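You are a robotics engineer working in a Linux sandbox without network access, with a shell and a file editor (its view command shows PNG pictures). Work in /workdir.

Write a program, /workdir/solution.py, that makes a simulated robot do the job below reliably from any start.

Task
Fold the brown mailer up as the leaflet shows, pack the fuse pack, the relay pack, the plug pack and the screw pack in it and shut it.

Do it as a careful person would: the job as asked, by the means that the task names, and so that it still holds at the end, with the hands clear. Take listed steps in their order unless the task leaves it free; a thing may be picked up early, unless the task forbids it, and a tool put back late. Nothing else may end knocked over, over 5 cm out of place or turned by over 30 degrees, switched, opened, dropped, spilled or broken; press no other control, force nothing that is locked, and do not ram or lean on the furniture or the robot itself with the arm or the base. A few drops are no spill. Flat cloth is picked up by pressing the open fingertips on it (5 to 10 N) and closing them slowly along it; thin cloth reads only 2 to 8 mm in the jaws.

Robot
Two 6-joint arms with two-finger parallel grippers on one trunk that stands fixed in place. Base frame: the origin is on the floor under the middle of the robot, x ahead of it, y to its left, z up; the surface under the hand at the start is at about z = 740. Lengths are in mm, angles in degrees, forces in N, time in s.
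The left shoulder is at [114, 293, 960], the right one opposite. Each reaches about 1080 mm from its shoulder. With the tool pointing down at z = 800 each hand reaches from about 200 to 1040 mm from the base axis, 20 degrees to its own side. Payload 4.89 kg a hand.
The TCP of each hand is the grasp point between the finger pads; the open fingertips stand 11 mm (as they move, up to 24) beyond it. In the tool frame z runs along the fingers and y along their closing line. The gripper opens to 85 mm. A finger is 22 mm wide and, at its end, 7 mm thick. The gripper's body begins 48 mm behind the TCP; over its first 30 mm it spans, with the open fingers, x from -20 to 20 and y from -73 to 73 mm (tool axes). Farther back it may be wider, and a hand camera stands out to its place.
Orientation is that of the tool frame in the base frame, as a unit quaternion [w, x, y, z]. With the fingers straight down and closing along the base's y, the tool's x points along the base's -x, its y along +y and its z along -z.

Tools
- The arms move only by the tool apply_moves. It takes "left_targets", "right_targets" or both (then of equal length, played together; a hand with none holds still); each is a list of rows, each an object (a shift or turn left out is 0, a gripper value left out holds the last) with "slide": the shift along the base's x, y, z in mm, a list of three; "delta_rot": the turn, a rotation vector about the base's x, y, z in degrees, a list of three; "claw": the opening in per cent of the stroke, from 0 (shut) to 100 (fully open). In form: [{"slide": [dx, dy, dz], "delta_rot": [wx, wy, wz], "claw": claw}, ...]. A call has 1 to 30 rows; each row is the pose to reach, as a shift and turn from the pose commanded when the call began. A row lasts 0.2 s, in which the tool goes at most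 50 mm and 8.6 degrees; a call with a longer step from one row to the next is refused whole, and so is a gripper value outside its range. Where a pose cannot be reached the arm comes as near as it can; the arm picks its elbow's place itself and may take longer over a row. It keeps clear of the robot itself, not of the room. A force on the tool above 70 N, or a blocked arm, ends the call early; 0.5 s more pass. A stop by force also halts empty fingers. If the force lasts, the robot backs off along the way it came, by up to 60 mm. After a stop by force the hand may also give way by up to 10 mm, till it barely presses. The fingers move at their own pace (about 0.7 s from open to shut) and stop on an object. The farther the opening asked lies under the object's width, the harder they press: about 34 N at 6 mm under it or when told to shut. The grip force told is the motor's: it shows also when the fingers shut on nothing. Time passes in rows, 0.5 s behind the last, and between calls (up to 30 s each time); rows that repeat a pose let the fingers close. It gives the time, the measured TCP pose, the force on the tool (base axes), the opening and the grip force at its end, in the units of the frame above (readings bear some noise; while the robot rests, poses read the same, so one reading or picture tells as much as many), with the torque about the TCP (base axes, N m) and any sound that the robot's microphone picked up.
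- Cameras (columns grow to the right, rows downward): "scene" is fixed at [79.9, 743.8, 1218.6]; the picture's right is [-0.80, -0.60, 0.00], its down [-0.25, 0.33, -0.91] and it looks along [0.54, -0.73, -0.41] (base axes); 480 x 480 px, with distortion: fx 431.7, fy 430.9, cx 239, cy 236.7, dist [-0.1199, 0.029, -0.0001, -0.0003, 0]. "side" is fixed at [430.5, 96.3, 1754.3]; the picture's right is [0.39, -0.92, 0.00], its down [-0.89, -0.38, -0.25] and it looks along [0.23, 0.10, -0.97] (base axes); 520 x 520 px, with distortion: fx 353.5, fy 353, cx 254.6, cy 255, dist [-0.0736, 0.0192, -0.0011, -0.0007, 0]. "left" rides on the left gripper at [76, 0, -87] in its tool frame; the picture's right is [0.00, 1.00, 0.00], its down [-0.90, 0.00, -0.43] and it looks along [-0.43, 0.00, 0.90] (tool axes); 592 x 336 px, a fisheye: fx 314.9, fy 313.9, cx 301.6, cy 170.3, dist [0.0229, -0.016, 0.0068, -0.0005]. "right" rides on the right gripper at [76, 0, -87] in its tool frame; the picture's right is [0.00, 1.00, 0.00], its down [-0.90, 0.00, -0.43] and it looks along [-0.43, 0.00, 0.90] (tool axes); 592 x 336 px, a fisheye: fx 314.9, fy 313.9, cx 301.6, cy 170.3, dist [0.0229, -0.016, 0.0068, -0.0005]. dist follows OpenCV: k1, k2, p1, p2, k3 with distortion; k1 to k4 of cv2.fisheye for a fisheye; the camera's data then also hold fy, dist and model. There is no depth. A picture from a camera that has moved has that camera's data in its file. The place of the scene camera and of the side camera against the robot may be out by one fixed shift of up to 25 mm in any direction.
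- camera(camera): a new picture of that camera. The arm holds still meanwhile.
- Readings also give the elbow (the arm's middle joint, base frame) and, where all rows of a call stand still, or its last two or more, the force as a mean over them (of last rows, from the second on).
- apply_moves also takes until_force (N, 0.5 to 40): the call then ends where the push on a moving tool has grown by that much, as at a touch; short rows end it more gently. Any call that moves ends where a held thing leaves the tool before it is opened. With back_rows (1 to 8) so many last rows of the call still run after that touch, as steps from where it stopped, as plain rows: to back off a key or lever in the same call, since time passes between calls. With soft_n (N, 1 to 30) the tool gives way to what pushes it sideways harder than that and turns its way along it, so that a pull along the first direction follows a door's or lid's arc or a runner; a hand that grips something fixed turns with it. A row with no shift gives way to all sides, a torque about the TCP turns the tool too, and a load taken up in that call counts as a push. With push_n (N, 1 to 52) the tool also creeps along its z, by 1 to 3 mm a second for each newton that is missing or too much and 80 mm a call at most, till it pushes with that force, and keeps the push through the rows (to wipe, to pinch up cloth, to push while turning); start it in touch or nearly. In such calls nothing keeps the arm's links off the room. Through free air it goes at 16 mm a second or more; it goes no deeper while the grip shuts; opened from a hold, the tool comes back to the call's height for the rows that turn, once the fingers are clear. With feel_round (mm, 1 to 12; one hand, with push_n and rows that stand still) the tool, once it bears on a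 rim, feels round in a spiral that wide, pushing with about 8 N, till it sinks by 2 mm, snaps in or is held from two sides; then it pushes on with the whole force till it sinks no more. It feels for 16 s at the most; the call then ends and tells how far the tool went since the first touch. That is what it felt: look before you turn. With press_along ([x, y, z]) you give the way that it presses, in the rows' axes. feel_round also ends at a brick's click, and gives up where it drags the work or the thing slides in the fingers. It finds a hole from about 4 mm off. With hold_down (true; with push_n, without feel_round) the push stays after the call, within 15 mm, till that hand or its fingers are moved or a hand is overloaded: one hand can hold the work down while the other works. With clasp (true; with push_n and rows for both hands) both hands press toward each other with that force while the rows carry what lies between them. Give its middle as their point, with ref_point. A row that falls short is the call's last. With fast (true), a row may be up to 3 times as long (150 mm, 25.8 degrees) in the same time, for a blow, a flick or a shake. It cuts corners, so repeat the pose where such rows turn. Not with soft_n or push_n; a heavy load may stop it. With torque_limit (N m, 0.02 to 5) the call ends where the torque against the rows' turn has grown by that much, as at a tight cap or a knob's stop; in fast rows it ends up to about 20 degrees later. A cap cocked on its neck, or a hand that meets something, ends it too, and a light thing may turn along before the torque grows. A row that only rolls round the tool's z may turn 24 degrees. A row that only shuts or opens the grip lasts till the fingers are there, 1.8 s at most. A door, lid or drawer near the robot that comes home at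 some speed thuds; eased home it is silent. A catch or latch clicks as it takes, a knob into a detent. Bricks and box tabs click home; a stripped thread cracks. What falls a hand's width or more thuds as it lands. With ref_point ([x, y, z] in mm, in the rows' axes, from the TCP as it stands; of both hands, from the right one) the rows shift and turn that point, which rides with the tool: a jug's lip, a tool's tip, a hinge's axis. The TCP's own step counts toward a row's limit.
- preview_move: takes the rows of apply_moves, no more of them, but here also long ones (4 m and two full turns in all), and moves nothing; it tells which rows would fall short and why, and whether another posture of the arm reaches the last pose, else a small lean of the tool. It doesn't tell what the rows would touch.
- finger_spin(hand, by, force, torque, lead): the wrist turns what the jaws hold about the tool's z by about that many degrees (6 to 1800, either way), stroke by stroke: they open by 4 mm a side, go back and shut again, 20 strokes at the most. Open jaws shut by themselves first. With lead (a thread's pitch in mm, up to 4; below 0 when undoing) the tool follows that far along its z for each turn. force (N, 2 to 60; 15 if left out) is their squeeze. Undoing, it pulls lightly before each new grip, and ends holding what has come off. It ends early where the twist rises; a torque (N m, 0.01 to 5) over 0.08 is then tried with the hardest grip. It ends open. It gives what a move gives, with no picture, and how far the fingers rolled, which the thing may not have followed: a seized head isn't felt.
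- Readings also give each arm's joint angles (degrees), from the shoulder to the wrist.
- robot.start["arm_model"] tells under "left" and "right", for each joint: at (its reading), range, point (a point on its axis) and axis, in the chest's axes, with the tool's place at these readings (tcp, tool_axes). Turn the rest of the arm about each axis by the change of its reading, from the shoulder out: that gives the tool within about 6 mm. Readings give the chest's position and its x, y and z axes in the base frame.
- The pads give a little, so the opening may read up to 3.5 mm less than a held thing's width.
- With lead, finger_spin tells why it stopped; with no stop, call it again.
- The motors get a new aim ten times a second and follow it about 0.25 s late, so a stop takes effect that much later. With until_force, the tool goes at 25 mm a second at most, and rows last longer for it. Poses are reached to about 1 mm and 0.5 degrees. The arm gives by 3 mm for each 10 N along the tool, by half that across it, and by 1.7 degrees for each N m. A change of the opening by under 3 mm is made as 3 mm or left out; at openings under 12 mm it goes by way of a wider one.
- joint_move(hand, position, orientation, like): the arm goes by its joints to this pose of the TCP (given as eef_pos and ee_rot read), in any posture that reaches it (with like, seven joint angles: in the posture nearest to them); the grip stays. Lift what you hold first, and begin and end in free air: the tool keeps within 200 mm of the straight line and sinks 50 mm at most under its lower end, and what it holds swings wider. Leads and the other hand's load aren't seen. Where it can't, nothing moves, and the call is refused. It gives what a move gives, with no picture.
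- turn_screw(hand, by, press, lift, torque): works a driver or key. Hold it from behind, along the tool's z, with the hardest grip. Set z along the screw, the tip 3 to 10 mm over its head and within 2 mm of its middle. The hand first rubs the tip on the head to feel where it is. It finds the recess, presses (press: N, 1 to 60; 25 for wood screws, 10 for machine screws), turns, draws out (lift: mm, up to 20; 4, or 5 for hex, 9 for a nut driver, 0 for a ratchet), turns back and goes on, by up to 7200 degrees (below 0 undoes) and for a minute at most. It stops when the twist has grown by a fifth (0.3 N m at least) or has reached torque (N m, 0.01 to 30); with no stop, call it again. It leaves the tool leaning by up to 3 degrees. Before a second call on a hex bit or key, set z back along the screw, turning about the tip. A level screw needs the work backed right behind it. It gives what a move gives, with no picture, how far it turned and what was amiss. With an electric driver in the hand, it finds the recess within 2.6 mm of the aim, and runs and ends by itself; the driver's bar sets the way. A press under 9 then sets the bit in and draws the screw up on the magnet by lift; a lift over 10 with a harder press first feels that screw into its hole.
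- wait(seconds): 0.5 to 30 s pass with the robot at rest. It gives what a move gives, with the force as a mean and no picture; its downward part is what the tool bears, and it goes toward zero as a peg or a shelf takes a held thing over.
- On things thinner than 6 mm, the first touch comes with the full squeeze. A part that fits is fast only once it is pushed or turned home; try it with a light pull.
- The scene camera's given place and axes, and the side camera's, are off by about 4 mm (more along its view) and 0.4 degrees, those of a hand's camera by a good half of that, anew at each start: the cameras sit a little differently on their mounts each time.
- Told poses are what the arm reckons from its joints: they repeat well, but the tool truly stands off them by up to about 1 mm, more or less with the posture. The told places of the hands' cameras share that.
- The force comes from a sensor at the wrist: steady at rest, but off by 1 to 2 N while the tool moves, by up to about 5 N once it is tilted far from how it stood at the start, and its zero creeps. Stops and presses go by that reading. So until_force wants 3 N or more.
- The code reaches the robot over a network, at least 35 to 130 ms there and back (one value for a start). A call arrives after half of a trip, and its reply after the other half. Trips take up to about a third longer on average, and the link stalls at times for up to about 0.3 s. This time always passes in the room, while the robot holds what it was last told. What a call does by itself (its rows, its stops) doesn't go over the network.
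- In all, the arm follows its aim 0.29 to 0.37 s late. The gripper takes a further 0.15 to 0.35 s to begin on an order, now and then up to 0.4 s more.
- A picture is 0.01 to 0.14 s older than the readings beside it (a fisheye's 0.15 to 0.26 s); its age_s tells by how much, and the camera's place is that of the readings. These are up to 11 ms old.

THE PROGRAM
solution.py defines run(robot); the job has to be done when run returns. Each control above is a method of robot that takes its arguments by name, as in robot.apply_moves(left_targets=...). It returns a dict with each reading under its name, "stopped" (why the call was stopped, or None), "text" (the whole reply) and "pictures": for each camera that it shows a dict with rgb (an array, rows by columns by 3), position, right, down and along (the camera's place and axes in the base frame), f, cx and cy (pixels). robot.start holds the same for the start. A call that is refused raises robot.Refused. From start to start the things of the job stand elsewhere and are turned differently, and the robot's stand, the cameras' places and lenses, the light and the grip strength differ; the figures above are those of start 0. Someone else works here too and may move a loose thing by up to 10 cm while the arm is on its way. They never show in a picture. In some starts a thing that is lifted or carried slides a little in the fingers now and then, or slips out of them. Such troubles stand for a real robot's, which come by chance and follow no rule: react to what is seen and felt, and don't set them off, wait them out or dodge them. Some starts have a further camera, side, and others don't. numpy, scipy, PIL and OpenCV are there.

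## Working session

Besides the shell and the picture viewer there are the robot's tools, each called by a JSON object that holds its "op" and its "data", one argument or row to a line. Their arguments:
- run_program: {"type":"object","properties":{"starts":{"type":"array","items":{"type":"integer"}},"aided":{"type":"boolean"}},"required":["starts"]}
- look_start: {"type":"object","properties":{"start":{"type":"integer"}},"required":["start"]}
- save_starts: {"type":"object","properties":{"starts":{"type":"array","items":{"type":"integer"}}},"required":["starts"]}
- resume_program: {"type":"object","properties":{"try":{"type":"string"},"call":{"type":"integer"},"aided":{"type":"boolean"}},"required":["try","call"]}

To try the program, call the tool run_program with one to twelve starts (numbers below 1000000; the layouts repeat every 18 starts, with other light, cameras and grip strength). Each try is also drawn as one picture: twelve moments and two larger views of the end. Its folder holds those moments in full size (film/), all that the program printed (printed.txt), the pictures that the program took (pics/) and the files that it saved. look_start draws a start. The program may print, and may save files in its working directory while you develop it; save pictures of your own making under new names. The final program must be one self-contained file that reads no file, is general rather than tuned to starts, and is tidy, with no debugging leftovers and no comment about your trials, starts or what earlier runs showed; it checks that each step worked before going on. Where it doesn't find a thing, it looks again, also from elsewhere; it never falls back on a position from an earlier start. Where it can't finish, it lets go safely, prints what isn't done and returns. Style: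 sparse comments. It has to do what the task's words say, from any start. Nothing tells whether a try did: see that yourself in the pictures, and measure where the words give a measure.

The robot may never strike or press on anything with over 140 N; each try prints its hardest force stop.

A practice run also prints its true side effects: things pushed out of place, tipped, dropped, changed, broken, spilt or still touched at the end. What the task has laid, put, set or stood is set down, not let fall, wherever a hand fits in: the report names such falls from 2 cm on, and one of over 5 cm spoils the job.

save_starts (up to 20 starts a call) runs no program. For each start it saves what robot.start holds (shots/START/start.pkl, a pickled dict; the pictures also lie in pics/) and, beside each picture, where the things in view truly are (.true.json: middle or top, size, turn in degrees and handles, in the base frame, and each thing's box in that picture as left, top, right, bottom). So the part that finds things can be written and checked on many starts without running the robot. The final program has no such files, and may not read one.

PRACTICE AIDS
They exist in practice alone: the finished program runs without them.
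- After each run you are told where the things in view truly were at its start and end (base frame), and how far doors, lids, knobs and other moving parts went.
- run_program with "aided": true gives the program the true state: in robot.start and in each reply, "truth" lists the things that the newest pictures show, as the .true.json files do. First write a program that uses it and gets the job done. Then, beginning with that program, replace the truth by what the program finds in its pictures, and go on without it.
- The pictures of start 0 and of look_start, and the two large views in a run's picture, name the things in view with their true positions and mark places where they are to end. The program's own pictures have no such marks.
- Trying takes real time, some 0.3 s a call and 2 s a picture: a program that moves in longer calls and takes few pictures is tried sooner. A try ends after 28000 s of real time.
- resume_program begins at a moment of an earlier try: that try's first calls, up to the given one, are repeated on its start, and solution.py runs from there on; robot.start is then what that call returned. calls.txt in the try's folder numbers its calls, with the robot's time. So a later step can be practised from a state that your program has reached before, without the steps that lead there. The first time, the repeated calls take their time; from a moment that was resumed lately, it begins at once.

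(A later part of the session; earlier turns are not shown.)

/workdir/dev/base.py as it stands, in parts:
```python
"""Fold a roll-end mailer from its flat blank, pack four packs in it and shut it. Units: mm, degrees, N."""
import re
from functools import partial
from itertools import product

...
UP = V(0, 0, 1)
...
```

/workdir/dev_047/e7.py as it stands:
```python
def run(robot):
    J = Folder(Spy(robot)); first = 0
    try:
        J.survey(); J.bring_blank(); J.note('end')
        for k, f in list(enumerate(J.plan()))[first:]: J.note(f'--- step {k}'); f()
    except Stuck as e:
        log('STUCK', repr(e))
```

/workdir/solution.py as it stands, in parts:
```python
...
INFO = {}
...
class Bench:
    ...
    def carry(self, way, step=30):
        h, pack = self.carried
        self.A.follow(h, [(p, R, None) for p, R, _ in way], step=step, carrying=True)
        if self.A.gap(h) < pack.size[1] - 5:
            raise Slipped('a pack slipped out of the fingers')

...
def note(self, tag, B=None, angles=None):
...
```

```bash
cd /workdir; cat dev/fold2.py; cat dev/dbg.py; cat dev/e7.py; cat dev/mk.sh
```

```text
STACKS = {'fuse': -29, 'relay': -29, 'plug': 29, 'screw': 29}
# The least, the usual and the greatest angle of a crease after its step.
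SQUARE = (83, 89, 95)
TUCKED = (70, 86, 110)
SPLAYED = (-90, -40, 30)


class Folder(Bench):
    """The steps of the leaflet. A side s is -1 or 1, and each side is worked by the hand that stands there."""

    def look(self, s, *more, **expected):
        """Refit the mailer, its loose walls and the named creases on what one hand sees from its side."""
        A, h = self.A, HAND[s]
        free = sorted({'back', 'front', 'lid', *expected})
        views, back = [], []
        for view in more:
            way = view(self.B, s)
            A.follow(h, back + [watch_pose(self.B, s)] + way)
            views, back = views + self.snap(h), way[-2::-1]
        for out in (0, 70):
            A.follow(h, back + [watch_pose(self.B, s, out)])
            views, back = views + self.snap(h), []
            B, self.angles, *_ = fit_mailer(views, self.B, {**self.angles, **expected}, free)
            for names in [list(expected)] if 'lid' in expected else zip(expected):
                self.angles = likeliest(views, B, self.angles, names)
            if self.locate(views, free=free):
                return views
        raise Stuck('the mailer does not look as it should')

    def fold(self, s, step, *views, tries=3, **wanted):
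        """Repeat a step till the named creases are seen to stand as wanted."""
        for _ in range(tries):
            try:
                step(s)
            except Blocked:
                self.note('RETRY blocked')
                self.withdraw(s)
            self.look(s, *views, **{name: usual for name, (_, usual, _) in wanted.items()})
            wrong = [name for name, (least, _, most) in wanted.items() if not least <= self.angles[name] <= most]
            if not wrong:
                return
            self.note(f'RETRY {wrong}')
        raise Stuck('a crease would not take its fold: ' + ', '.join(wrong))

    def let_go(self, s):
        A, h = self.A, HAND[s]
        A.sync(h)
        A.go(h, A.p[h] + UP * 28, None, A.gap(h) + 5 if A.gap(h) > 5 else None)
        A.sync(h)

    def withdraw(self, s):
        A, h = self.A, HAND[s]
        self.let_go(s)
        A.go(h, A.p[h] - A.R[h][:, 2] * 90, step=20)

    def over(self, pose, height):
        return above(pose, self.B.o[2] + height)

    def scoop(self, s, E, length, angle=0, gap=40, lead=-1, roll=8):
        """Get one finger below a panel's free edge. A flat panel is first lifted with the other finger's corner."""
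        A, h = self.A, HAND[s]
        inward = E.M[:, 1]
        depth = (gap + 12) * sin(roll)
        if angle > 14:
            under = scoop_pose(E, length - 2, angle - 6, -lead, -4 * lead, -roll * lead, depth, gap)
            A.follow(h, [self.over(shifted(under, -inward * 30), 100), shifted(under, -inward * 30), under])
            return E, angle - 6, depth
        first = scoop_pose(E, length, 0, lead, 5 * lead, 0, gap=gap)
        A.follow(h, [shifted(first, UP * 4 - inward * 6)], hold=1)
        self.touch(h, -UP, 7)
        rise = UP * (max(A.p[h][2] - first[0][2], -1.2) + .4)
        rest = A.force(h) @ inward
        for give in (2.2, 4, 6, 8):
            A.follow(h, [shifted(first, rise + inward * give)], step=5, hold=2)
            push = rest - A.force(h) @ inward
            if push > 2.5:
                break
        else:
            raise Blocked('the edge of a panel was not felt')
        self.note(f'edge {rise[2]:.1f} {give} {push:.1f}')
        E = Frame(E.o + inward * (give - push / 2.7) + rise, E.yaw)
        a = np.degrees(np.arcsin(depth / length))
        pose = lambda k, finger, yaw, d=0: scoop_pose(E, length - 2, a * k, finger, yaw * lead, -roll * k * lead, d, gap)
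        A.follow(h, [pose(k, lead, 5) for k in (0, .25, .5, .75, 1)]
                 + [pose(1, lead, 2.5), pose(1, lead, 0), pose(1, -lead, -2, depth), pose(1, -lead, -4, depth)])
        self.note('scooped')
        return E, a, depth

    def overbend(self, s, pose, start, goal, seconds, press=0):
        """Bend a crease far past square and dwell there: it then keeps about 0.6 of the bend."""
        way = [shifted(pose(a), -UP * press * np.interp(a, [goal - 25, goal], [0, 1])) for a in steps(start, goal, 8)[1:]]
        self.A.follow(HAND[s], way, hold=int(seconds * 5))
        self.note('overbent')

    def break_back_crease(self, s):
        """Hold the back wall flat and lift the floor, so that the lid's crease carries no load; then rock it back."""
        A = self.A
        if A.presses:
            self.withdraw(-1)
            self.stand_by(*HANDS)
        if self.angles.get('back', 0) < 8:
            self.angles = {}
            self.bring_blank()
        B = self.B
        E = Frame(B.P(0, WALL_V, 0), B.yaw)
        length = WALL_V + LID_V
        grip = press_pose(B, 0, 94, lean(-22, -36, -90))
        start = shifted(scoop_pose(E, length, 0, -1, -5, 0), -E.M[:, 1] * 6)
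        A.move({'left': [self.over(grip, 120), shifted(grip, UP * 25), shifted(grip, UP)], 'right': [self.over(start, 120), self.over(start, 30)]})
        A.press('left', 24)
        E, a0, depth = self.scoop(s, E, length, self.angles.get('back', 0), roll=14)
        pose = lambda a: scoop_pose(E, length - 2, a, 1, 4, 14, depth)
        A.follow('right', [pose(a) for a in (*steps(a0, 45, 3)[1:], *steps(45, 111, 7)[1:])], hold=20)
        self.note('up')
        A.follow('right', [pose(a) for a in steps(111, 60, 10)[1:]])
        R = lean(-20, 0, -90)
        side = lambda a: at(B, against(V(-180, WALL_V - 54 * cos(a), CARD + 54 * sin(a)), V(0, sin(a), cos(a)), R, 60), R, 60)
        self.let_go(-1)
        A.follow('left', [shifted(side(75), UP * 50 + B.M[:, 1] * 40)])
        A.move({'left': [side(a) for a in steps(75, 0, 6)], 'right': [pose(max(a - 15, 5)) for a in steps(75, 0, 6)]})
        A.go('right', A.p['right'] - B.M[:, 1] * 15 + UP * 5)
        A.press('left', 40)
        A.follow('right', [at(B, (50, -135, 90), lean(15), 30)])
        self.note('rocked')

    def set_back_wall(self, s):
        A, B = self.A, self.B
        pose = lambda a: back_wall_pose(B, a)
        entry = self.angles['back'] - 6
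        if entry < 84:
            A.follow('right', [at(B, (195, 10, 80), lean(30)), at(B, (195, 70, 55), lean(45, -20)), shifted(pose(entry), B.M @ V(100, 0, 4)), pose(entry)])
            self.note('entry')
            self.overbend(s, pose, entry, 160, 10, press=11)
            A.follow('right', [pose(a) for a in (*steps(160, 84, 10), 78)] + [shifted(pose(78), B.M @ d) for d in (V(8, 4, 28), V(110, 0, 32))])
            self.note('eased')
        push = lambda a: wall_pose(B, 1, a, 72, Rz(-15) @ lean(55, 15), True, 42)
        beside = shifted(push(120), B.M @ V(110, 0, 25))
        A.follow('right', [beside] + [push(a) for a in (120, 105, 98, 93, 89, 89, 110, 120)] + [beside])
        self.note('squared')

    def hold_corner(self):
        """The left hand moves from the side panel to the floor's back corner, out of the front wall's way."""
        A, B = self.A, self.B
        R = lean(-45, 12)
        grip = press_pose(B, -76, 27, R)
        self.let_go(-1)
        A.follow('left', [press_pose(B, -165, -10, R, z=30), press_pose(B, -100, 15, R, z=14), shifted(grip, UP * 8), shifted(grip, UP)])
        A.press('left', 40)

    def set_front_wall(self, s):
        A, B = self.A, self.B
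        E = Frame(B.P(-44, -WALL_V, 0), B.yaw)
        def pose(a):
            k = np.interp(a, [40, 95], [0, 1])
            return scoop_pose(E, HEIGHT - np.interp(a, [15, 45, 90], [2, 1, 0]), a, 1, 4 * (1 - k), 8 + 4 * k, depth + 3 * k,
                              40 * (1 - k), x=26 - 10 * k, front=np.interp(a, [100, 135], [0, 13]))
        push = lambda a: wall_pose(B, -1, a, 20, lean(15), True, 50)
        if self.angles['front'] < 90:
            start = shifted(scoop_pose(E, HEIGHT, 0, -1, -5, 0), -E.M[:, 1] * 6)
            A.follow('right', [at(B, (90, -100, 100), lean(10), 40), self.over(start, 70), self.over(start, 30)])
            E, a0, depth = self.scoop(s, E, HEIGHT, min(self.angles['front'], 45))
            A.follow('right', [pose(a) for a in steps(a0, 95, 5)[1:]])
            self.note('up')
            self.overbend(s, pose, 95, 160, 10, press=6)
            A.follow('right', [pose(a) for a in steps(160, 80, 10)] + [self.over(pose(80), 96)])
        A.follow('right', [self.over(push(112), 96)] + [push(a) for a in (112, 100, 95, 90, 90, 100)] + [self.over(push(100), 110)])
        self.note('front done')

    def hold_floor(self):
        A, B = self.A, self.B
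        grip = floor_pose(B)
        A.follow('right', [back_off(grip, 110), shifted(grip, UP)])
        A.press('right', 24)
        self.let_go(-1)
        A.follow('left', [at(B, (-120, 0, 50), lean(-45, 10)), at(B, (-180, -20, 100), lean(-30))])
        self.note('held')
        self.look(-1)

    def set_ears(self, s):
        A, B, h = self.A, self.B, HAND[s]
        for w in (-1, 1):
            pose = lambda a: ear_pose(B, s, w, a, EAR_U, *((29, 11, 45, 0) if w < 0 else (30, 16, 51, 10)))
            entry = shifted(pose(-62), B.M @ V(0, 6 * w, 0))
            A.follow(h, [back_off(entry, 90), entry] + [pose(a) for a in steps(-62, 90, 12)])
            self.note('ear 90')
            self.overbend(s, pose, 90, 146, 5)
            A.follow(h, [pose(a) for a in steps(146, 70, 12)[1:]] + [back_off(pose(70), 90)])
            self.note('ear done')

    def square_walls(self, s):
        """Folding the ears pushes the walls out; leaning walls would lift the ears into the side wall's way."""
        B = self.B
        for pose in (lambda a: back_wall_pose(B, a, s), lambda a: wall_pose(B, -1, a, 66 * s, lean(45 * s, 15), False)):
            beside = shifted(pose(72), B.M @ V(110 * s, 0, 30))
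            self.A.follow(HAND[s], [beside] + [pose(a) for a in (72, 80, 86, 92, 92, 72)] + [beside])
            self.note('squared')

    def raise_side(self, s):
        """Break the side wall's crease, so that it stands high enough for a finger to get below it."""
        A, B, h = self.A, self.B, HAND[s]
        E = Frame(B.P(s * SIDE_U, 0, 0), B.yaw + 90 * s)
        length = TAB_U - 1 - SIDE_U
        start = shifted(scoop_pose(E, length, 0, s, 5 * s, 0, gap=46), -E.M[:, 1] * 6)
        A.follow(h, [self.over(start, 130), self.over(start, 60)])
        E, a0, depth = self.scoop(s, E, length, self.angles.get('outer' + SIDE[s], 0), gap=46, lead=s, roll=12)
        pose = lambda a: scoop_pose(E, length - np.interp(a, [15, 45], [2, 1.5]), a, -s, -4 * s, -12 * s, depth, 46)
        A.follow(h, [pose(a) for a in steps(a0, 80, 5)[1:]], hold=15)
        self.note('side')
        away = shifted(pose(36), -E.M[:, 1] * 25)
        A.follow(h, [pose(a) for a in steps(80, 36, 12)[1:]] + [away, shifted(away, UP * 70)])
        self.note('eased')

    def latch(self, s):
        """Squeeze the inner wall against the ears, then drag it down and wiggle it till its tabs click into the floor."""
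        A, h = self.A, HAND[s]
        A.heard = ''
        for lower in (13, 10, 15, 8, 12, 14):
            pose = lambda bend: shifted(roll_pose(self.B, s, 90, bend), -UP * np.interp(bend, [162, 172], [0, lower]))
            for bends in ((162,), (165, 168), (171, 174), (177, 180)):
                A.follow(h, [pose(bend) for bend in bends], hold=1)
            A.go(h, gap=2)
            self.note(f'bent {A.last[h + "_gripper_force"]}')
            p, R, _ = pose(180)
            for z, yaw in ((3, 0), (6, 0), (9, 0), (11, 3), (12, -3)):
                A.go(h, p - UP * z, Rz(yaw) @ R, step=3, hold=1)
                self.note(f'dragged {z}')
                if 'click' in A.heard:
                    A.go(h, p, R, 24)
                    return
            self.note('RETRY latch')
            A.go(h, p, R, 24)
        raise Stuck('the tabs of a side wall did not click home')

    def roll_side(self, s):
        A, B, h = self.A, self.B, HAND[s]
        pose = lambda *k: roll_pose(B, s, *k)
        entry = pose(min(self.angles['outer' + SIDE[s]] - 4, 34), 0, 0)
        A.follow(h, [self.over(back_off(entry, 75), 150), back_off(entry, 75), entry])
        self.note('entry')
        A.follow(h, [pose(*k, 0) for k in ((50, 2), (60, 5), (70, 8), (80, 11), (90, 15), (90, 30), (90, 42))])
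        A.follow(h, [pose(90, 42 + gap / 5, gap) for gap in steps(0, 56, 9)[1:]], hold=2)
        self.note('opened')
        A.follow(h, [pose(90, k) for k in steps(52, 156, 10)[1:]], hold=1)
        self.latch(s)
        top = lambda z, gap: at(B, (s * 89.5, -16, z), lean(0, 3), gap)
        A.follow(h, [top(74, 24)] + [top(74, 0)] * 3 + [top(65, 0)])
        A.press(h, 22)
        self.note('seated')
        self.let_go(s)
        self.angles.update({name + SIDE[s]: 90 for name in ('fear', 'bear', 'top', 'inner')})

    def hold_wall(self, s):
        """One hand takes over holding the box down, on a finished side wall, and the other lets go."""
        A, B = self.A, self.B
        grip = wall_top_pose(B, s)
        A.follow(HAND[s], [shifted(grip, B.M @ V(s * 20, -10, 40)), shifted(grip, UP * 12), shifted(grip, UP * 2)])
        A.press(HAND[s], 34)
        self.note('held')
        if HAND[-s] in A.presses:
            self.withdraw(-s)
        self.look(-s)

    def release(self, s):
        self.withdraw(s)
        self.look(s)
        self.stand_by(*HANDS)

    def stow(self, name):
        """Set a pack on the floor of the box or on the pack that lies there."""
        A, u = self.A, STACKS[name]
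        held = lambda u, v, z: pack_pose(self.B.P(u, v, z + PACK_HEIGHT / 2), self.B.yaw + 90, PACK_HEIGHT, PACKS[name][1])
        for _ in range(6):
            h = self.grasp(name)
            if not h:
                return
            s = 1 if h == 'right' else -1
            out, ahead, _ = self.B.inv(A.p[h])
            round_lid = [held(s * 210, ahead, 30)] if ahead > 40 and abs(out) < 210 else []
            try:
                self.carry([(A.p[h] + UP * 30, None, None), *round_lid, held(s * 210, -10, 30)])
                self.look(-s)
                self.carry([held(s * 170, -10, 40), held(s * 140, -10, 76), held(u, -4, 76), held(u, 2, 62), held(u, 2, 46)])
                self.set_down(6)
            except Slipped:
                self.note('SLIP')
            slipped, self.carried = self.carried, None
            self.note('set down')
            A.follow(h, [self.over((A.p[h], None, None), 84), held(u, -12, 100)])
            seen = find_pack(self.snap(h) + self.look(s), name, self.B, self.angles)
            self.note('stowed', seen)
            if seen and (slipped or not self.boxed(self.packs[name])):
                self.packs[name] = seen
            elif slipped:
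                self.hunt(name)
        raise Stuck(f'the {name} pack could not be put in the box')

    def set_wing(self, s):
        A, B, h = self.A, self.B, HAND[s]
        pose = lambda a: ear_pose(B, s, 1, a, WING_U, 38, 112, 58, 6)
        A.follow(h, [at(B, (s * 185, -10, 140), lean(50 * s)), back_off(pose(-25), 45)] + [pose(a) for a in steps(-25, 90, 12)])
        self.note('wing 90')
        self.overbend(s, pose, 90, 160, 8)
        A.follow(h, [pose(a) for a in steps(160, 76, 12)[1:]] + [back_off(pose(76), 60)])
        self.note('wing done')

    def break_flap(self, s):
        A, B, h = self.A, self.B, HAND[s]
        pose = lambda flap, gap, depth=30: flap_pinch_pose(B, s, 0, flap, gap, depth)
        start = self.angles.get('flap', 0)
        A.follow(h, [at(B, (s * 150, 0, 240), lean(0, 0, 90 * s), 30), pose(start, 30, -20), pose(start, 30)])
        A.go(h, gap=0)
        self.note('pinched')
        A.follow(h, [pose(a, 0) for a in steps(start, 78, 8)[1:]], hold=15)
        self.note('bent')
        A.follow(h, [pose(a, 0) for a in steps(78, 45, 8)[1:]])
        A.go(h, gap=30)
        A.follow(h, [pose(45, 30, -15), at(B, (s * 135, -20, 225), lean(0, 10, 90 * s), 30)])
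        self.note('flap done')

    def reopen_lid(self, s):
        """Take a flap that has stayed outside, bend the lid back and bend the flap well under."""
        A, h = self.A, HAND[s]
        pose = partial(flap_pinch_pose, self.B, s)
        lid, flap = self.angles['lid'], self.angles['flap']
        grip = pose(lid, flap, 70, 24, 55)
        A.follow(h, [at(self.B, (s * 135, -90, 200), lean(0, 30, 90 * s), 70), back_off(grip, 60), grip])
        A.go(h, gap=0)
        self.note('pinched')
        way = [pose(lid + k * (-40 - lid), flap + k * (118 - flap), 0, 24, 55 + 23 * k) for k in steps(0, 1, .08)]
        A.follow(h, way, hold=25)
        self.note('bent')
        A.follow(h, [pose(a, 70 - a * 1.2, 0, 24) for a in steps(-40, 0, 8)])
        A.go(h, gap=30)
        A.follow(h, [pose(0, 70, 30, -20), at(self.B, (s * 135, -40, 215), lean(0, 20, 90 * s), 30)])
        self.note('reopened')
        self.look(s, top_view, lid=0, flap=70)

    def shut_lid(self, s):
        """Hold the flap curled under the lid till it is well behind the front wall, then push the lid home."""
        if self.angles['lid'] > 25 and self.angles['flap'] < 75:
            self.reopen_lid(s)
        A, B, h = self.A, self.B, HAND[s]
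        lid = self.angles['lid']
        aside = lambda u, gap: at(B, (s * u, 0, 235), lean(0, 10, 90 * s), gap)
        if lid < 60:
            pose = partial(corner_pose, B, s)
            lid = lid if lid > 12 else 0
            entry = pose(lid, 35)
            A.follow(h, [aside(135, entry[2]), aside(10, entry[2]), shifted(entry, UP * 25), entry])
            self.note('entry')
            for a, b in ((35, 75), (75, 122)):
                A.follow(h, [pose(lid, f) for f in steps(a, b, 7)[1:]], hold=2)
            self.note('flap in')
            A.follow(h, [pose(t) for t in steps(lid, 62, 4)[1:]], hold=1)
            self.note('lid 62')
            A.follow(h, [pose(t) for t in steps(62, 74, 2)[1:]], hold=1)
            self.note('lid 74')
        else:
            A.follow(h, [aside(135, 42), aside(10, 42), lid_pose(B, s, 55), lid_pose(B, s, 74)])
        A.follow(h, [lid_pose(B, s, t) for t in steps(74, 92, 2)[1:]], hold=25)
        self.note('down')
        A.follow(h, [shifted(lid_pose(B, s, 90), UP * z) for z in (3, 8, 15, 25, 40, 70)])
        self.note('lifted')

    def plan(self):
        """Each entry: what it does, the method and its arguments."""
        fold = lambda *a, **k: partial(self.fold, *a, **k)
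        def side(s):
            outer = 'outer' + SIDE[s]
            return [(f'raise the {HAND[s]} side', fold(s, self.raise_side, **{outer: (27, 36, 70)})),
                    (f'roll the {HAND[s]} side in', fold(s, self.roll_side, tries=1, **{outer: (80, 90, 100)}))]
        return [('find the things', self.survey),
                ('break the back crease', fold(1, self.break_back_crease, back=(32, 52, 95))),
                ('raise the back wall', fold(1, self.set_back_wall, back=SQUARE, bearL=SPLAYED, bearR=SPLAYED)),
                (None, self.hold_corner),
                ('raise the front wall', fold(1, self.set_front_wall, front=SQUARE, fearL=SPLAYED, fearR=SPLAYED)),
                ('fold the right ears in', fold(1, self.set_ears, fearR=TUCKED, bearR=TUCKED)),
                (None, self.hold_floor),
                ('fold the left ears in', fold(-1, self.set_ears, fearL=TUCKED, bearL=TUCKED)),
                (None, fold(-1, self.square_walls, back=SQUARE, front=SQUARE)),
                *side(-1),
                (None, partial(self.hold_wall, -1)),
                *side(1),
                (None, partial(self.release, -1)),
                *[(f'pack the {name} pack', partial(self.stow, name)) for name in PACKS],
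                (None, partial(self.look, -1)),
                (None, partial(self.hold_wall, -1)),
                ('fold the right wing in', fold(1, self.set_wing, top_view, wingR=(80, 91, 125))),
                (None, partial(self.hold_wall, 1)),
                ('fold the left wing in', fold(-1, self.set_wing, top_view, wingL=(80, 91, 125))),
                ('bend the tuck flap', fold(-1, self.break_flap, top_view, flap=(25, 42, 90))),
                ('shut the lid', fold(-1, self.shut_lid, top_view, low_view, lid=(80, 89, 100), flap=(75, 90, 125))),
                (None, partial(self.release, 1))]

    def give_up(self):
        """Set down what is held, and take both hands off the work."""
        actions = [partial(self.set_down, 6)] if self.carried else []
        actions += [partial(self.withdraw, s) for s, h in HAND.items() if self.A.pos(h)[2] < self.B.o[2] + 220]
        for action in actions + [partial(self.stand_by, *HANDS)]:
            try:
                action()
            except (Stuck, self.A.robot.Refused) as trouble:
                print('While letting go:', trouble)


def run(robot):
    job = Folder(robot)
    todo = job.plan()
    try:
        while todo:
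            job.note(f'--- step {len(job.plan()) - len(todo)}')
            todo[0][1]()
            todo.pop(0)
        print('The mailer is folded, packed and shut.')
    except Exception as trouble:
        print(f'Stopped: {trouble}. Not done:', ', '.join(what for what, _ in todo if what) or 'the last look at the box')
        job.give_up()

import pickle, time as _time
np.set_printoptions(precision=1, suppress=True, linewidth=200)
def log(*a):
    with open('log.txt', 'a') as f: print(*a, file=f)
def short(n):
    w = n[13:].split()
    if w[0] in ('left', 'right'):
        return {'front ear': 'fear', 'back ear': 'bear', 'outer wall': 'outer', 'wall top': 'top', 'inner wall': 'inner', 'lid wing': 'wing'}[' '.join(w[1:])] + w[0][0].upper()
    return {'front': 'front', 'back': 'back', 'lid': 'lid', 'tuck': 'flap'}[w[0]]
class Spy:
    def __init__(s, robot):
        s.r, s.start, s.Refused, s.n, s.T, s.t = robot, robot.start, robot.Refused, 0, {}, 0
        s.keep(robot.start)
    def keep(s, r):
        s.t = r.get('t', s.t)
        for t in r.get('truth') or []: s.T[t['name']] = t
        return r
    def __getattr__(s, name):
        def call(**k):
            s.n += 1; r = s.keep(getattr(s.r, name)(**k))
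            if r.get('stopped') and ('until_force' not in k or 'limit' in r['stopped'] or s.n < 20): log('   STOP' if 'until_force' not in k or 'limit' in r['stopped'] else '   touch', s.n + BASE[0], r['stopped'][:110])
            return r
        return call
SEEN = {}
def note(self, tag, B=None, angles=None):
    A = self.A; T = A.robot.T; s = ''; m = T.get('brown mailer')
    true = {short(n): t['now'] for n, t in T.items() if 'now' in t}
    if isinstance(B, Pack):
        q = T.get(B.name + ' pack')
        s += f" h{B.size[2]} m{B.miss:.1f} " + (f"err {B.place - q['centre']} {wrap(B.yaw - q['yaw'], 180):.0f}" if q else f'{B.place}')
    elif B is not None:
        s += f" err {(B.o - m['centre']) @ B.M + (0, 0, 1.3)} {wrap(B.yaw - m['yaw']):.1f}" if m else f' at {B.o} {B.yaw:.1f}'
        s += ''.join(f" {n}={a:.0f}" + (f"/{true[n]:.0f}" if n in true else '') for n, a in angles.items() if abs(a - SEEN.get('a' + n, 0)) >= 2 and not SEEN.update({'a' + n: a}) or abs(a - true.get(n, a)) > 4)
    else:
        B = self.B
        s += ''.join(f" {n}={a:.0f}" for n, a in sorted(true.items()) if abs(a - SEEN.get(n, 0)) >= 2 and not SEEN.update({n: a}))
        if m:
            d = B.inv(V(*m['centre']))
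            if np.abs(d[:2]).max() > 1.6 or abs(wrap(m['yaw'] - B.yaw)) > 1 or m['tilt'] > 1: s += f" | box {d} {wrap(m['yaw'] - B.yaw):.0f} t{m['tilt']}"
        for h in HANDS:
            tip = A.tips(h)
            if np.abs(tip - SEEN.get(h, 0)).max() > 1.5: SEEN[h] = tip; s += f" | {h[0]} {B.inv(tip).round().astype(int)} F{(B.M.T @ A.force(h)).round().astype(int)} g{A.gap(h):.0f}"
        if A.heard != SEEN.get('heard', ''): s += ' ' + A.heard[len(SEEN.get('heard', '')):]; SEEN['heard'] = A.heard
    log(f"[{A.robot.n + BASE[0]} {A.robot.t:.0f}s]", tag, s)
    if isinstance(A.robot, Spy): pickle.dump({k: v for k, v in self.__dict__.items() if k != 'A' and not callable(v)} | dict(B=(self.B.o, self.B.yaw), packs={n: p and p.__dict__ for n, p in self.packs.items()}, cmd=(A.p, A.R), presses=A.presses, carried=None), open(f'st{A.robot.n + BASE[0]:03d}.pkl', 'wb'))
Bench.note = note
BASE = [0]
def restore(J, run, call):
    st = pickle.load(open(f'/workdir/runs/{run}/st{call:03d}.pkl', 'rb')); BASE[0] = call
    J.A.p, J.A.R = st.pop('cmd'); J.A.presses = st.pop('presses', {}); J.__dict__.update(st); J.B = Frame(*st['B']); J.packs = {n: p and Pack(**p) for n, p in st['packs'].items()}
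import traceback
def run(robot, resume=None, first=0, last=99, hack=None):
    J = Folder(Spy(robot))
    if resume: restore(J, *resume); J.note('resumed'); open('log.txt', 'w').close()
    try:
        if hack: hack(J)
        for k, (what, f) in list(enumerate(J.plan()))[first:last]: J.note(f'--- step {k}'); f()
        J.note('DONE')
    except Exception as e:
        log('STUCK', repr(e), *traceback.format_exc().splitlines()[-5:-1:2])
#!/bin/bash
cd /workdir; cat dev/base.py "$@" > solution.py
```

```bash
cd /workdir; cat > dev/final.py <<'EOF'
import ast, re, sys
src = '\n'.join(open(f'/workdir/dev/{n}.py').read() for n in ('base', 'model', 'paths', 'see', 'job', 'fold2'))
lines = [l for l in src.splitlines() if not re.match(r'\s*((self|job)\.note\(|INFO\b)', l)]
src = '\n'.join(lines) + '\n'
tree = ast.parse(src)
lines = src.splitlines()
out, prev = [], None
for node in tree.body:
    first = node.lineno - 1
    while first and lines[first - 1].startswith('#'):
        first -= 1
    block = isinstance(node, (ast.FunctionDef, ast.ClassDef))
    if prev is not None:
        was_block, end = prev
        out += [''] * (2 if block or was_block else int(first > end))
    out += lines[first:node.end_lineno]
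    prev = block, node.end_lineno
text = '\n'.join(out) + '\n'
assert ast.dump(ast.parse(text)) == ast.dump(tree)
open(sys.argv[1] if len(sys.argv) > 1 else '/workdir/solution.py', 'w').write(text)
names = [n.id for n in ast.walk(tree) if isinstance(n, ast.Name) and isinstance(n.ctx, ast.Load)] + [n.attr for n in ast.walk(tree) if isinstance(n, ast.Attribute) and isinstance(n.ctx, ast.Load)]
for n in ast.walk(tree):
    if isinstance(n, (ast.FunctionDef, ast.ClassDef)) and n.name not in names and n.name not in ('run', '__init__'): print('unused def', n.name)
    if isinstance(n, ast.Attribute) and isinstance(n.ctx, ast.Store) and n.attr not in names: print('unused attr', n.attr, n.lineno)
    if isinstance(n, ast.FunctionDef):
        loads = {m.id for m in ast.walk(n) if isinstance(m, ast.Name) and isinstance(m.ctx, ast.Load)}
        for m in ast.walk(n):
            if isinstance(m, ast.Name) and isinstance(m.ctx, ast.Store) and m.id not in loads and m.id != '_': print('unused local', n.name, m.id)
        for a in n.args.args:
            if a.arg not in loads and a.arg != 'self': print('unused arg', n.name, a.arg)
for n in tree.body:
    if isinstance(n, ast.Assign):
        for m in ast.walk(n):
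            if isinstance(m, ast.Name) and isinstance(m.ctx, ast.Store) and m.id not in names: print('unused global', m.id)
print(len(out), 'lines; longest', max(map(len, out)), '; over 140:', sum(len(l) > 140 for l in out))
EOF
python3 dev/final.py && python3 -m py_compile solution.py && grep -n "note\|INFO\|open(" solution.py; ls start0/pics
```

```text
000_left.json
000_left.png
000_right.json
000_right.png
000_scene.json
000_scene.png
000_side.json
000_side.pngTraceback (most recent call last):
  File "/workdir/dev/final.py", line 5, in <module>
    tree = ast.parse(src)
    return compile(source, filename, mode, flags,
                   _feature_version=feature_version, optimize=optimize)
  File "<unknown>", line 1188
    slipped, self.carried = self.carried, None
    ^^^^^^^
IndentationError: expected an indented block after 'except' statement on line 1187
```

View /workdir/start0/pics/000_scene.png

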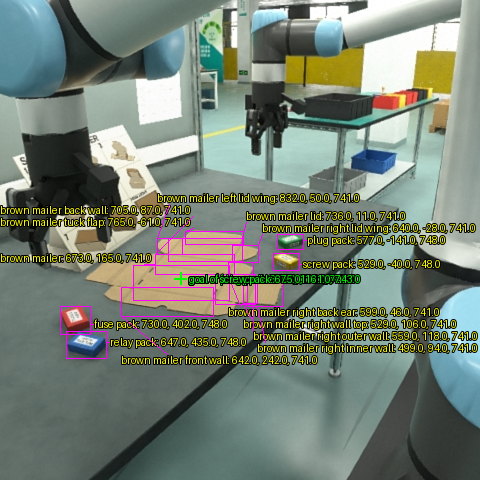

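```bash
cd /workdir; python3 - <<'EOF'
p='dev/fold2.py'; s=open(p).read()
old="""            try:
                self.carry([(A.p[h] + UP * 30, None, None), *round_lid, held(s * 210, -10, 30)])"""
new="""            with suppress(Slipped):
                self.carry([(A.p[h] + UP * 30, None, None), *round_lid, held(s * 210, -10, 30)])"""
assert old in s; s=s.replace(old,new)
old="""            except Slipped:
                self.note('SLIP')
            slipped, self.carried = self.carried, None
            self.note('set down')
"""
new="""            slipped, self.carried = self.carried, None
            self.note('SLIP' if slipped else 'set down')
"""
assert old in s; s=s.replace(old,new)
open(p,'w').write(s)
p='dev/base.py'; s=open(p).read()
s=s.replace("import re\nfrom functools","import re\nfrom contextlib import suppress\nfrom functools")
open(p,'w').write(s)
EOF
python3 dev/final.py && python3 -m py_compile solution.py && grep -n "note\|INFO\|open(" solution.py; awk 'length>135{print FILENAME": "FNR": "length}' solution.py | wc -l
```

```text
unused local find_limits w
unused global _
unused global _
1352 lines; longest 185 ; over 140: 10
17
```

```bash
cd /workdir; awk 'length>130{print FNR": "$0}' solution.py
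```

```text
133:             n = max(1, *(int(np.ceil(max(np.linalg.norm(d) / step, np.linalg.norm(w) / 8) - 1e-6)) for _, _, d, w, _ in legs.values()))
216:          'front': ('floor', (0, -WALL_V), (-1, 0), _mirror([(3.8, -103.6), (7.2, -105.8), (9.5, -109.2), (10.3, -LID_V), (EAR_U, -LID_V), (EAR_U, -WALL_V)])),
219:          'flap': ('lid', (0, FLAP_V), (1, 0), _mirror([(77.5, FLAP_V), (77.5, 252), (76, 259.5), (71.5, 266), (65, 270.5), (57.5, 272)]))}
221:     wing = [(WING_U, 115.5), (90, 116.5), (99.8, 121.5), (109.5, 129.6), (119.4, 140.5), (126.4, 150.3), (132, 161), (132, 195), (WING_U, 211.5)]
267:     return np.array([(x * w, f * y, z) for f in fingers for x in (-1, 1) for w, y, z in ((11, h, 0), (11, h + 6.5, 0), (10, h + 12, -6))])
507:         flat = cv2.fisheye.undistortPoints(np.asarray(pixels, float).reshape(-1, 1, 2), K, np.array(self.pic['dist'][:4], float))[:, 0]
535:     parts = [(RIMS[n][0] @ R.T + t, RIMS[n][1] @ R.T, np.tile(R[:, 2], (len(RIMS[n][0]), 1))) for n, (R, t) in placements(angles).items()]
559:             shadow = lambda P: (eye + (P - eye) * ((eye[2] - B.o[2]) / np.maximum(eye[2] - P[:, 2:], 40)) - B.o)[:, :2] / cell + half
561:             score = score + cv2.matchTemplate(seen, 2. * shape.astype(np.float32) - cv2.dilate(shape, np.ones((7, 7), np.uint8)), cv2.TM_CCORR)
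688:                 if not (35 < max(sides) < 130 and 250 < middle[0] < 1150 and abs(middle[1]) < 750) or over_floor(B, V(*middle, 0)) != (level > 0):
694:                     fit = min((least_squares(misses, [*middle, turn + t, 0], bounds=([-np.inf] * 3 + [-1.2], [np.inf] * 3 + [1.2]), max_nfev=15) for t in (0, 90)), key=lambda f: f.cost)
713:         step = np.linalg.norm(colour[:, 4:] - colour[:, :-4], axis=-1) + 2 * abs(np.diff(colour[:, 4:] - colour[:, :-4], axis=-1)).sum(-1)
718:         feet += [xs[x] for x, _, w, h, area in cv2.connectedComponentsWithStats(joined)[2][1:] if h * cell > 120 and area * cell ** 2 > 5000]
720:     strength = [np.median(c[c >= 0]) if np.count_nonzero(c >= 0) > 80 and x < B.P(0, 55, 0)[0] else 0 for x, c in zip(xs[2:], steps.T)]
756:             self.A.move({h: [eye_pose((x + ahead, y + s * out, self.B.o[2]), distance, s * turn, tilt)] for h, s in zip(HANDS, (1, -1))})
764:             B = search_mailer(views, self.B, angles, self.B.yaw + np.arange(-50, 51, 5) if yaws is None else yaws) if search else self.B
969:                 if self.locate(self.views_from(CLOSE_SURVEY, *goal.o[:2]), calibrate=True) and np.linalg.norm(self.B.o - goal.o) < 40:
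975:             if not self.locate(self.views_from(CLOSE_SURVEY[:1], *goal.o[:2])) and not self.locate(self.views_from(SURVEY), range(-180, 180, 5)):
1083:         A.move({'left': [self.over(grip, 120), shifted(grip, UP * 25), shifted(grip, UP)], 'right': [self.over(start, 120), self.over(start, 30)]})
1103:             A.follow('right', [at(B, (195, 10, 80), lean(30)), at(B, (195, 70, 55), lean(45, -20)), shifted(pose(entry), B.M @ V(100, 0, 4)), pose(entry)])
1105:             A.follow('right', [pose(a) for a in (*steps(160, 84, 10), 78)] + [shifted(pose(78), B.M @ d) for d in (V(8, 4, 28), V(110, 0, 32))])
1116:         A.follow('left', [press_pose(B, -165, -10, R, z=30), press_pose(B, -100, 15, R, z=14), shifted(grip, UP * 8), shifted(grip, UP)])
1134:         A.follow('right', [self.over(push(112), 96)] + [push(a) for a in (112, 100, 95, 90, 90, 100)] + [self.over(push(100), 110)])
```

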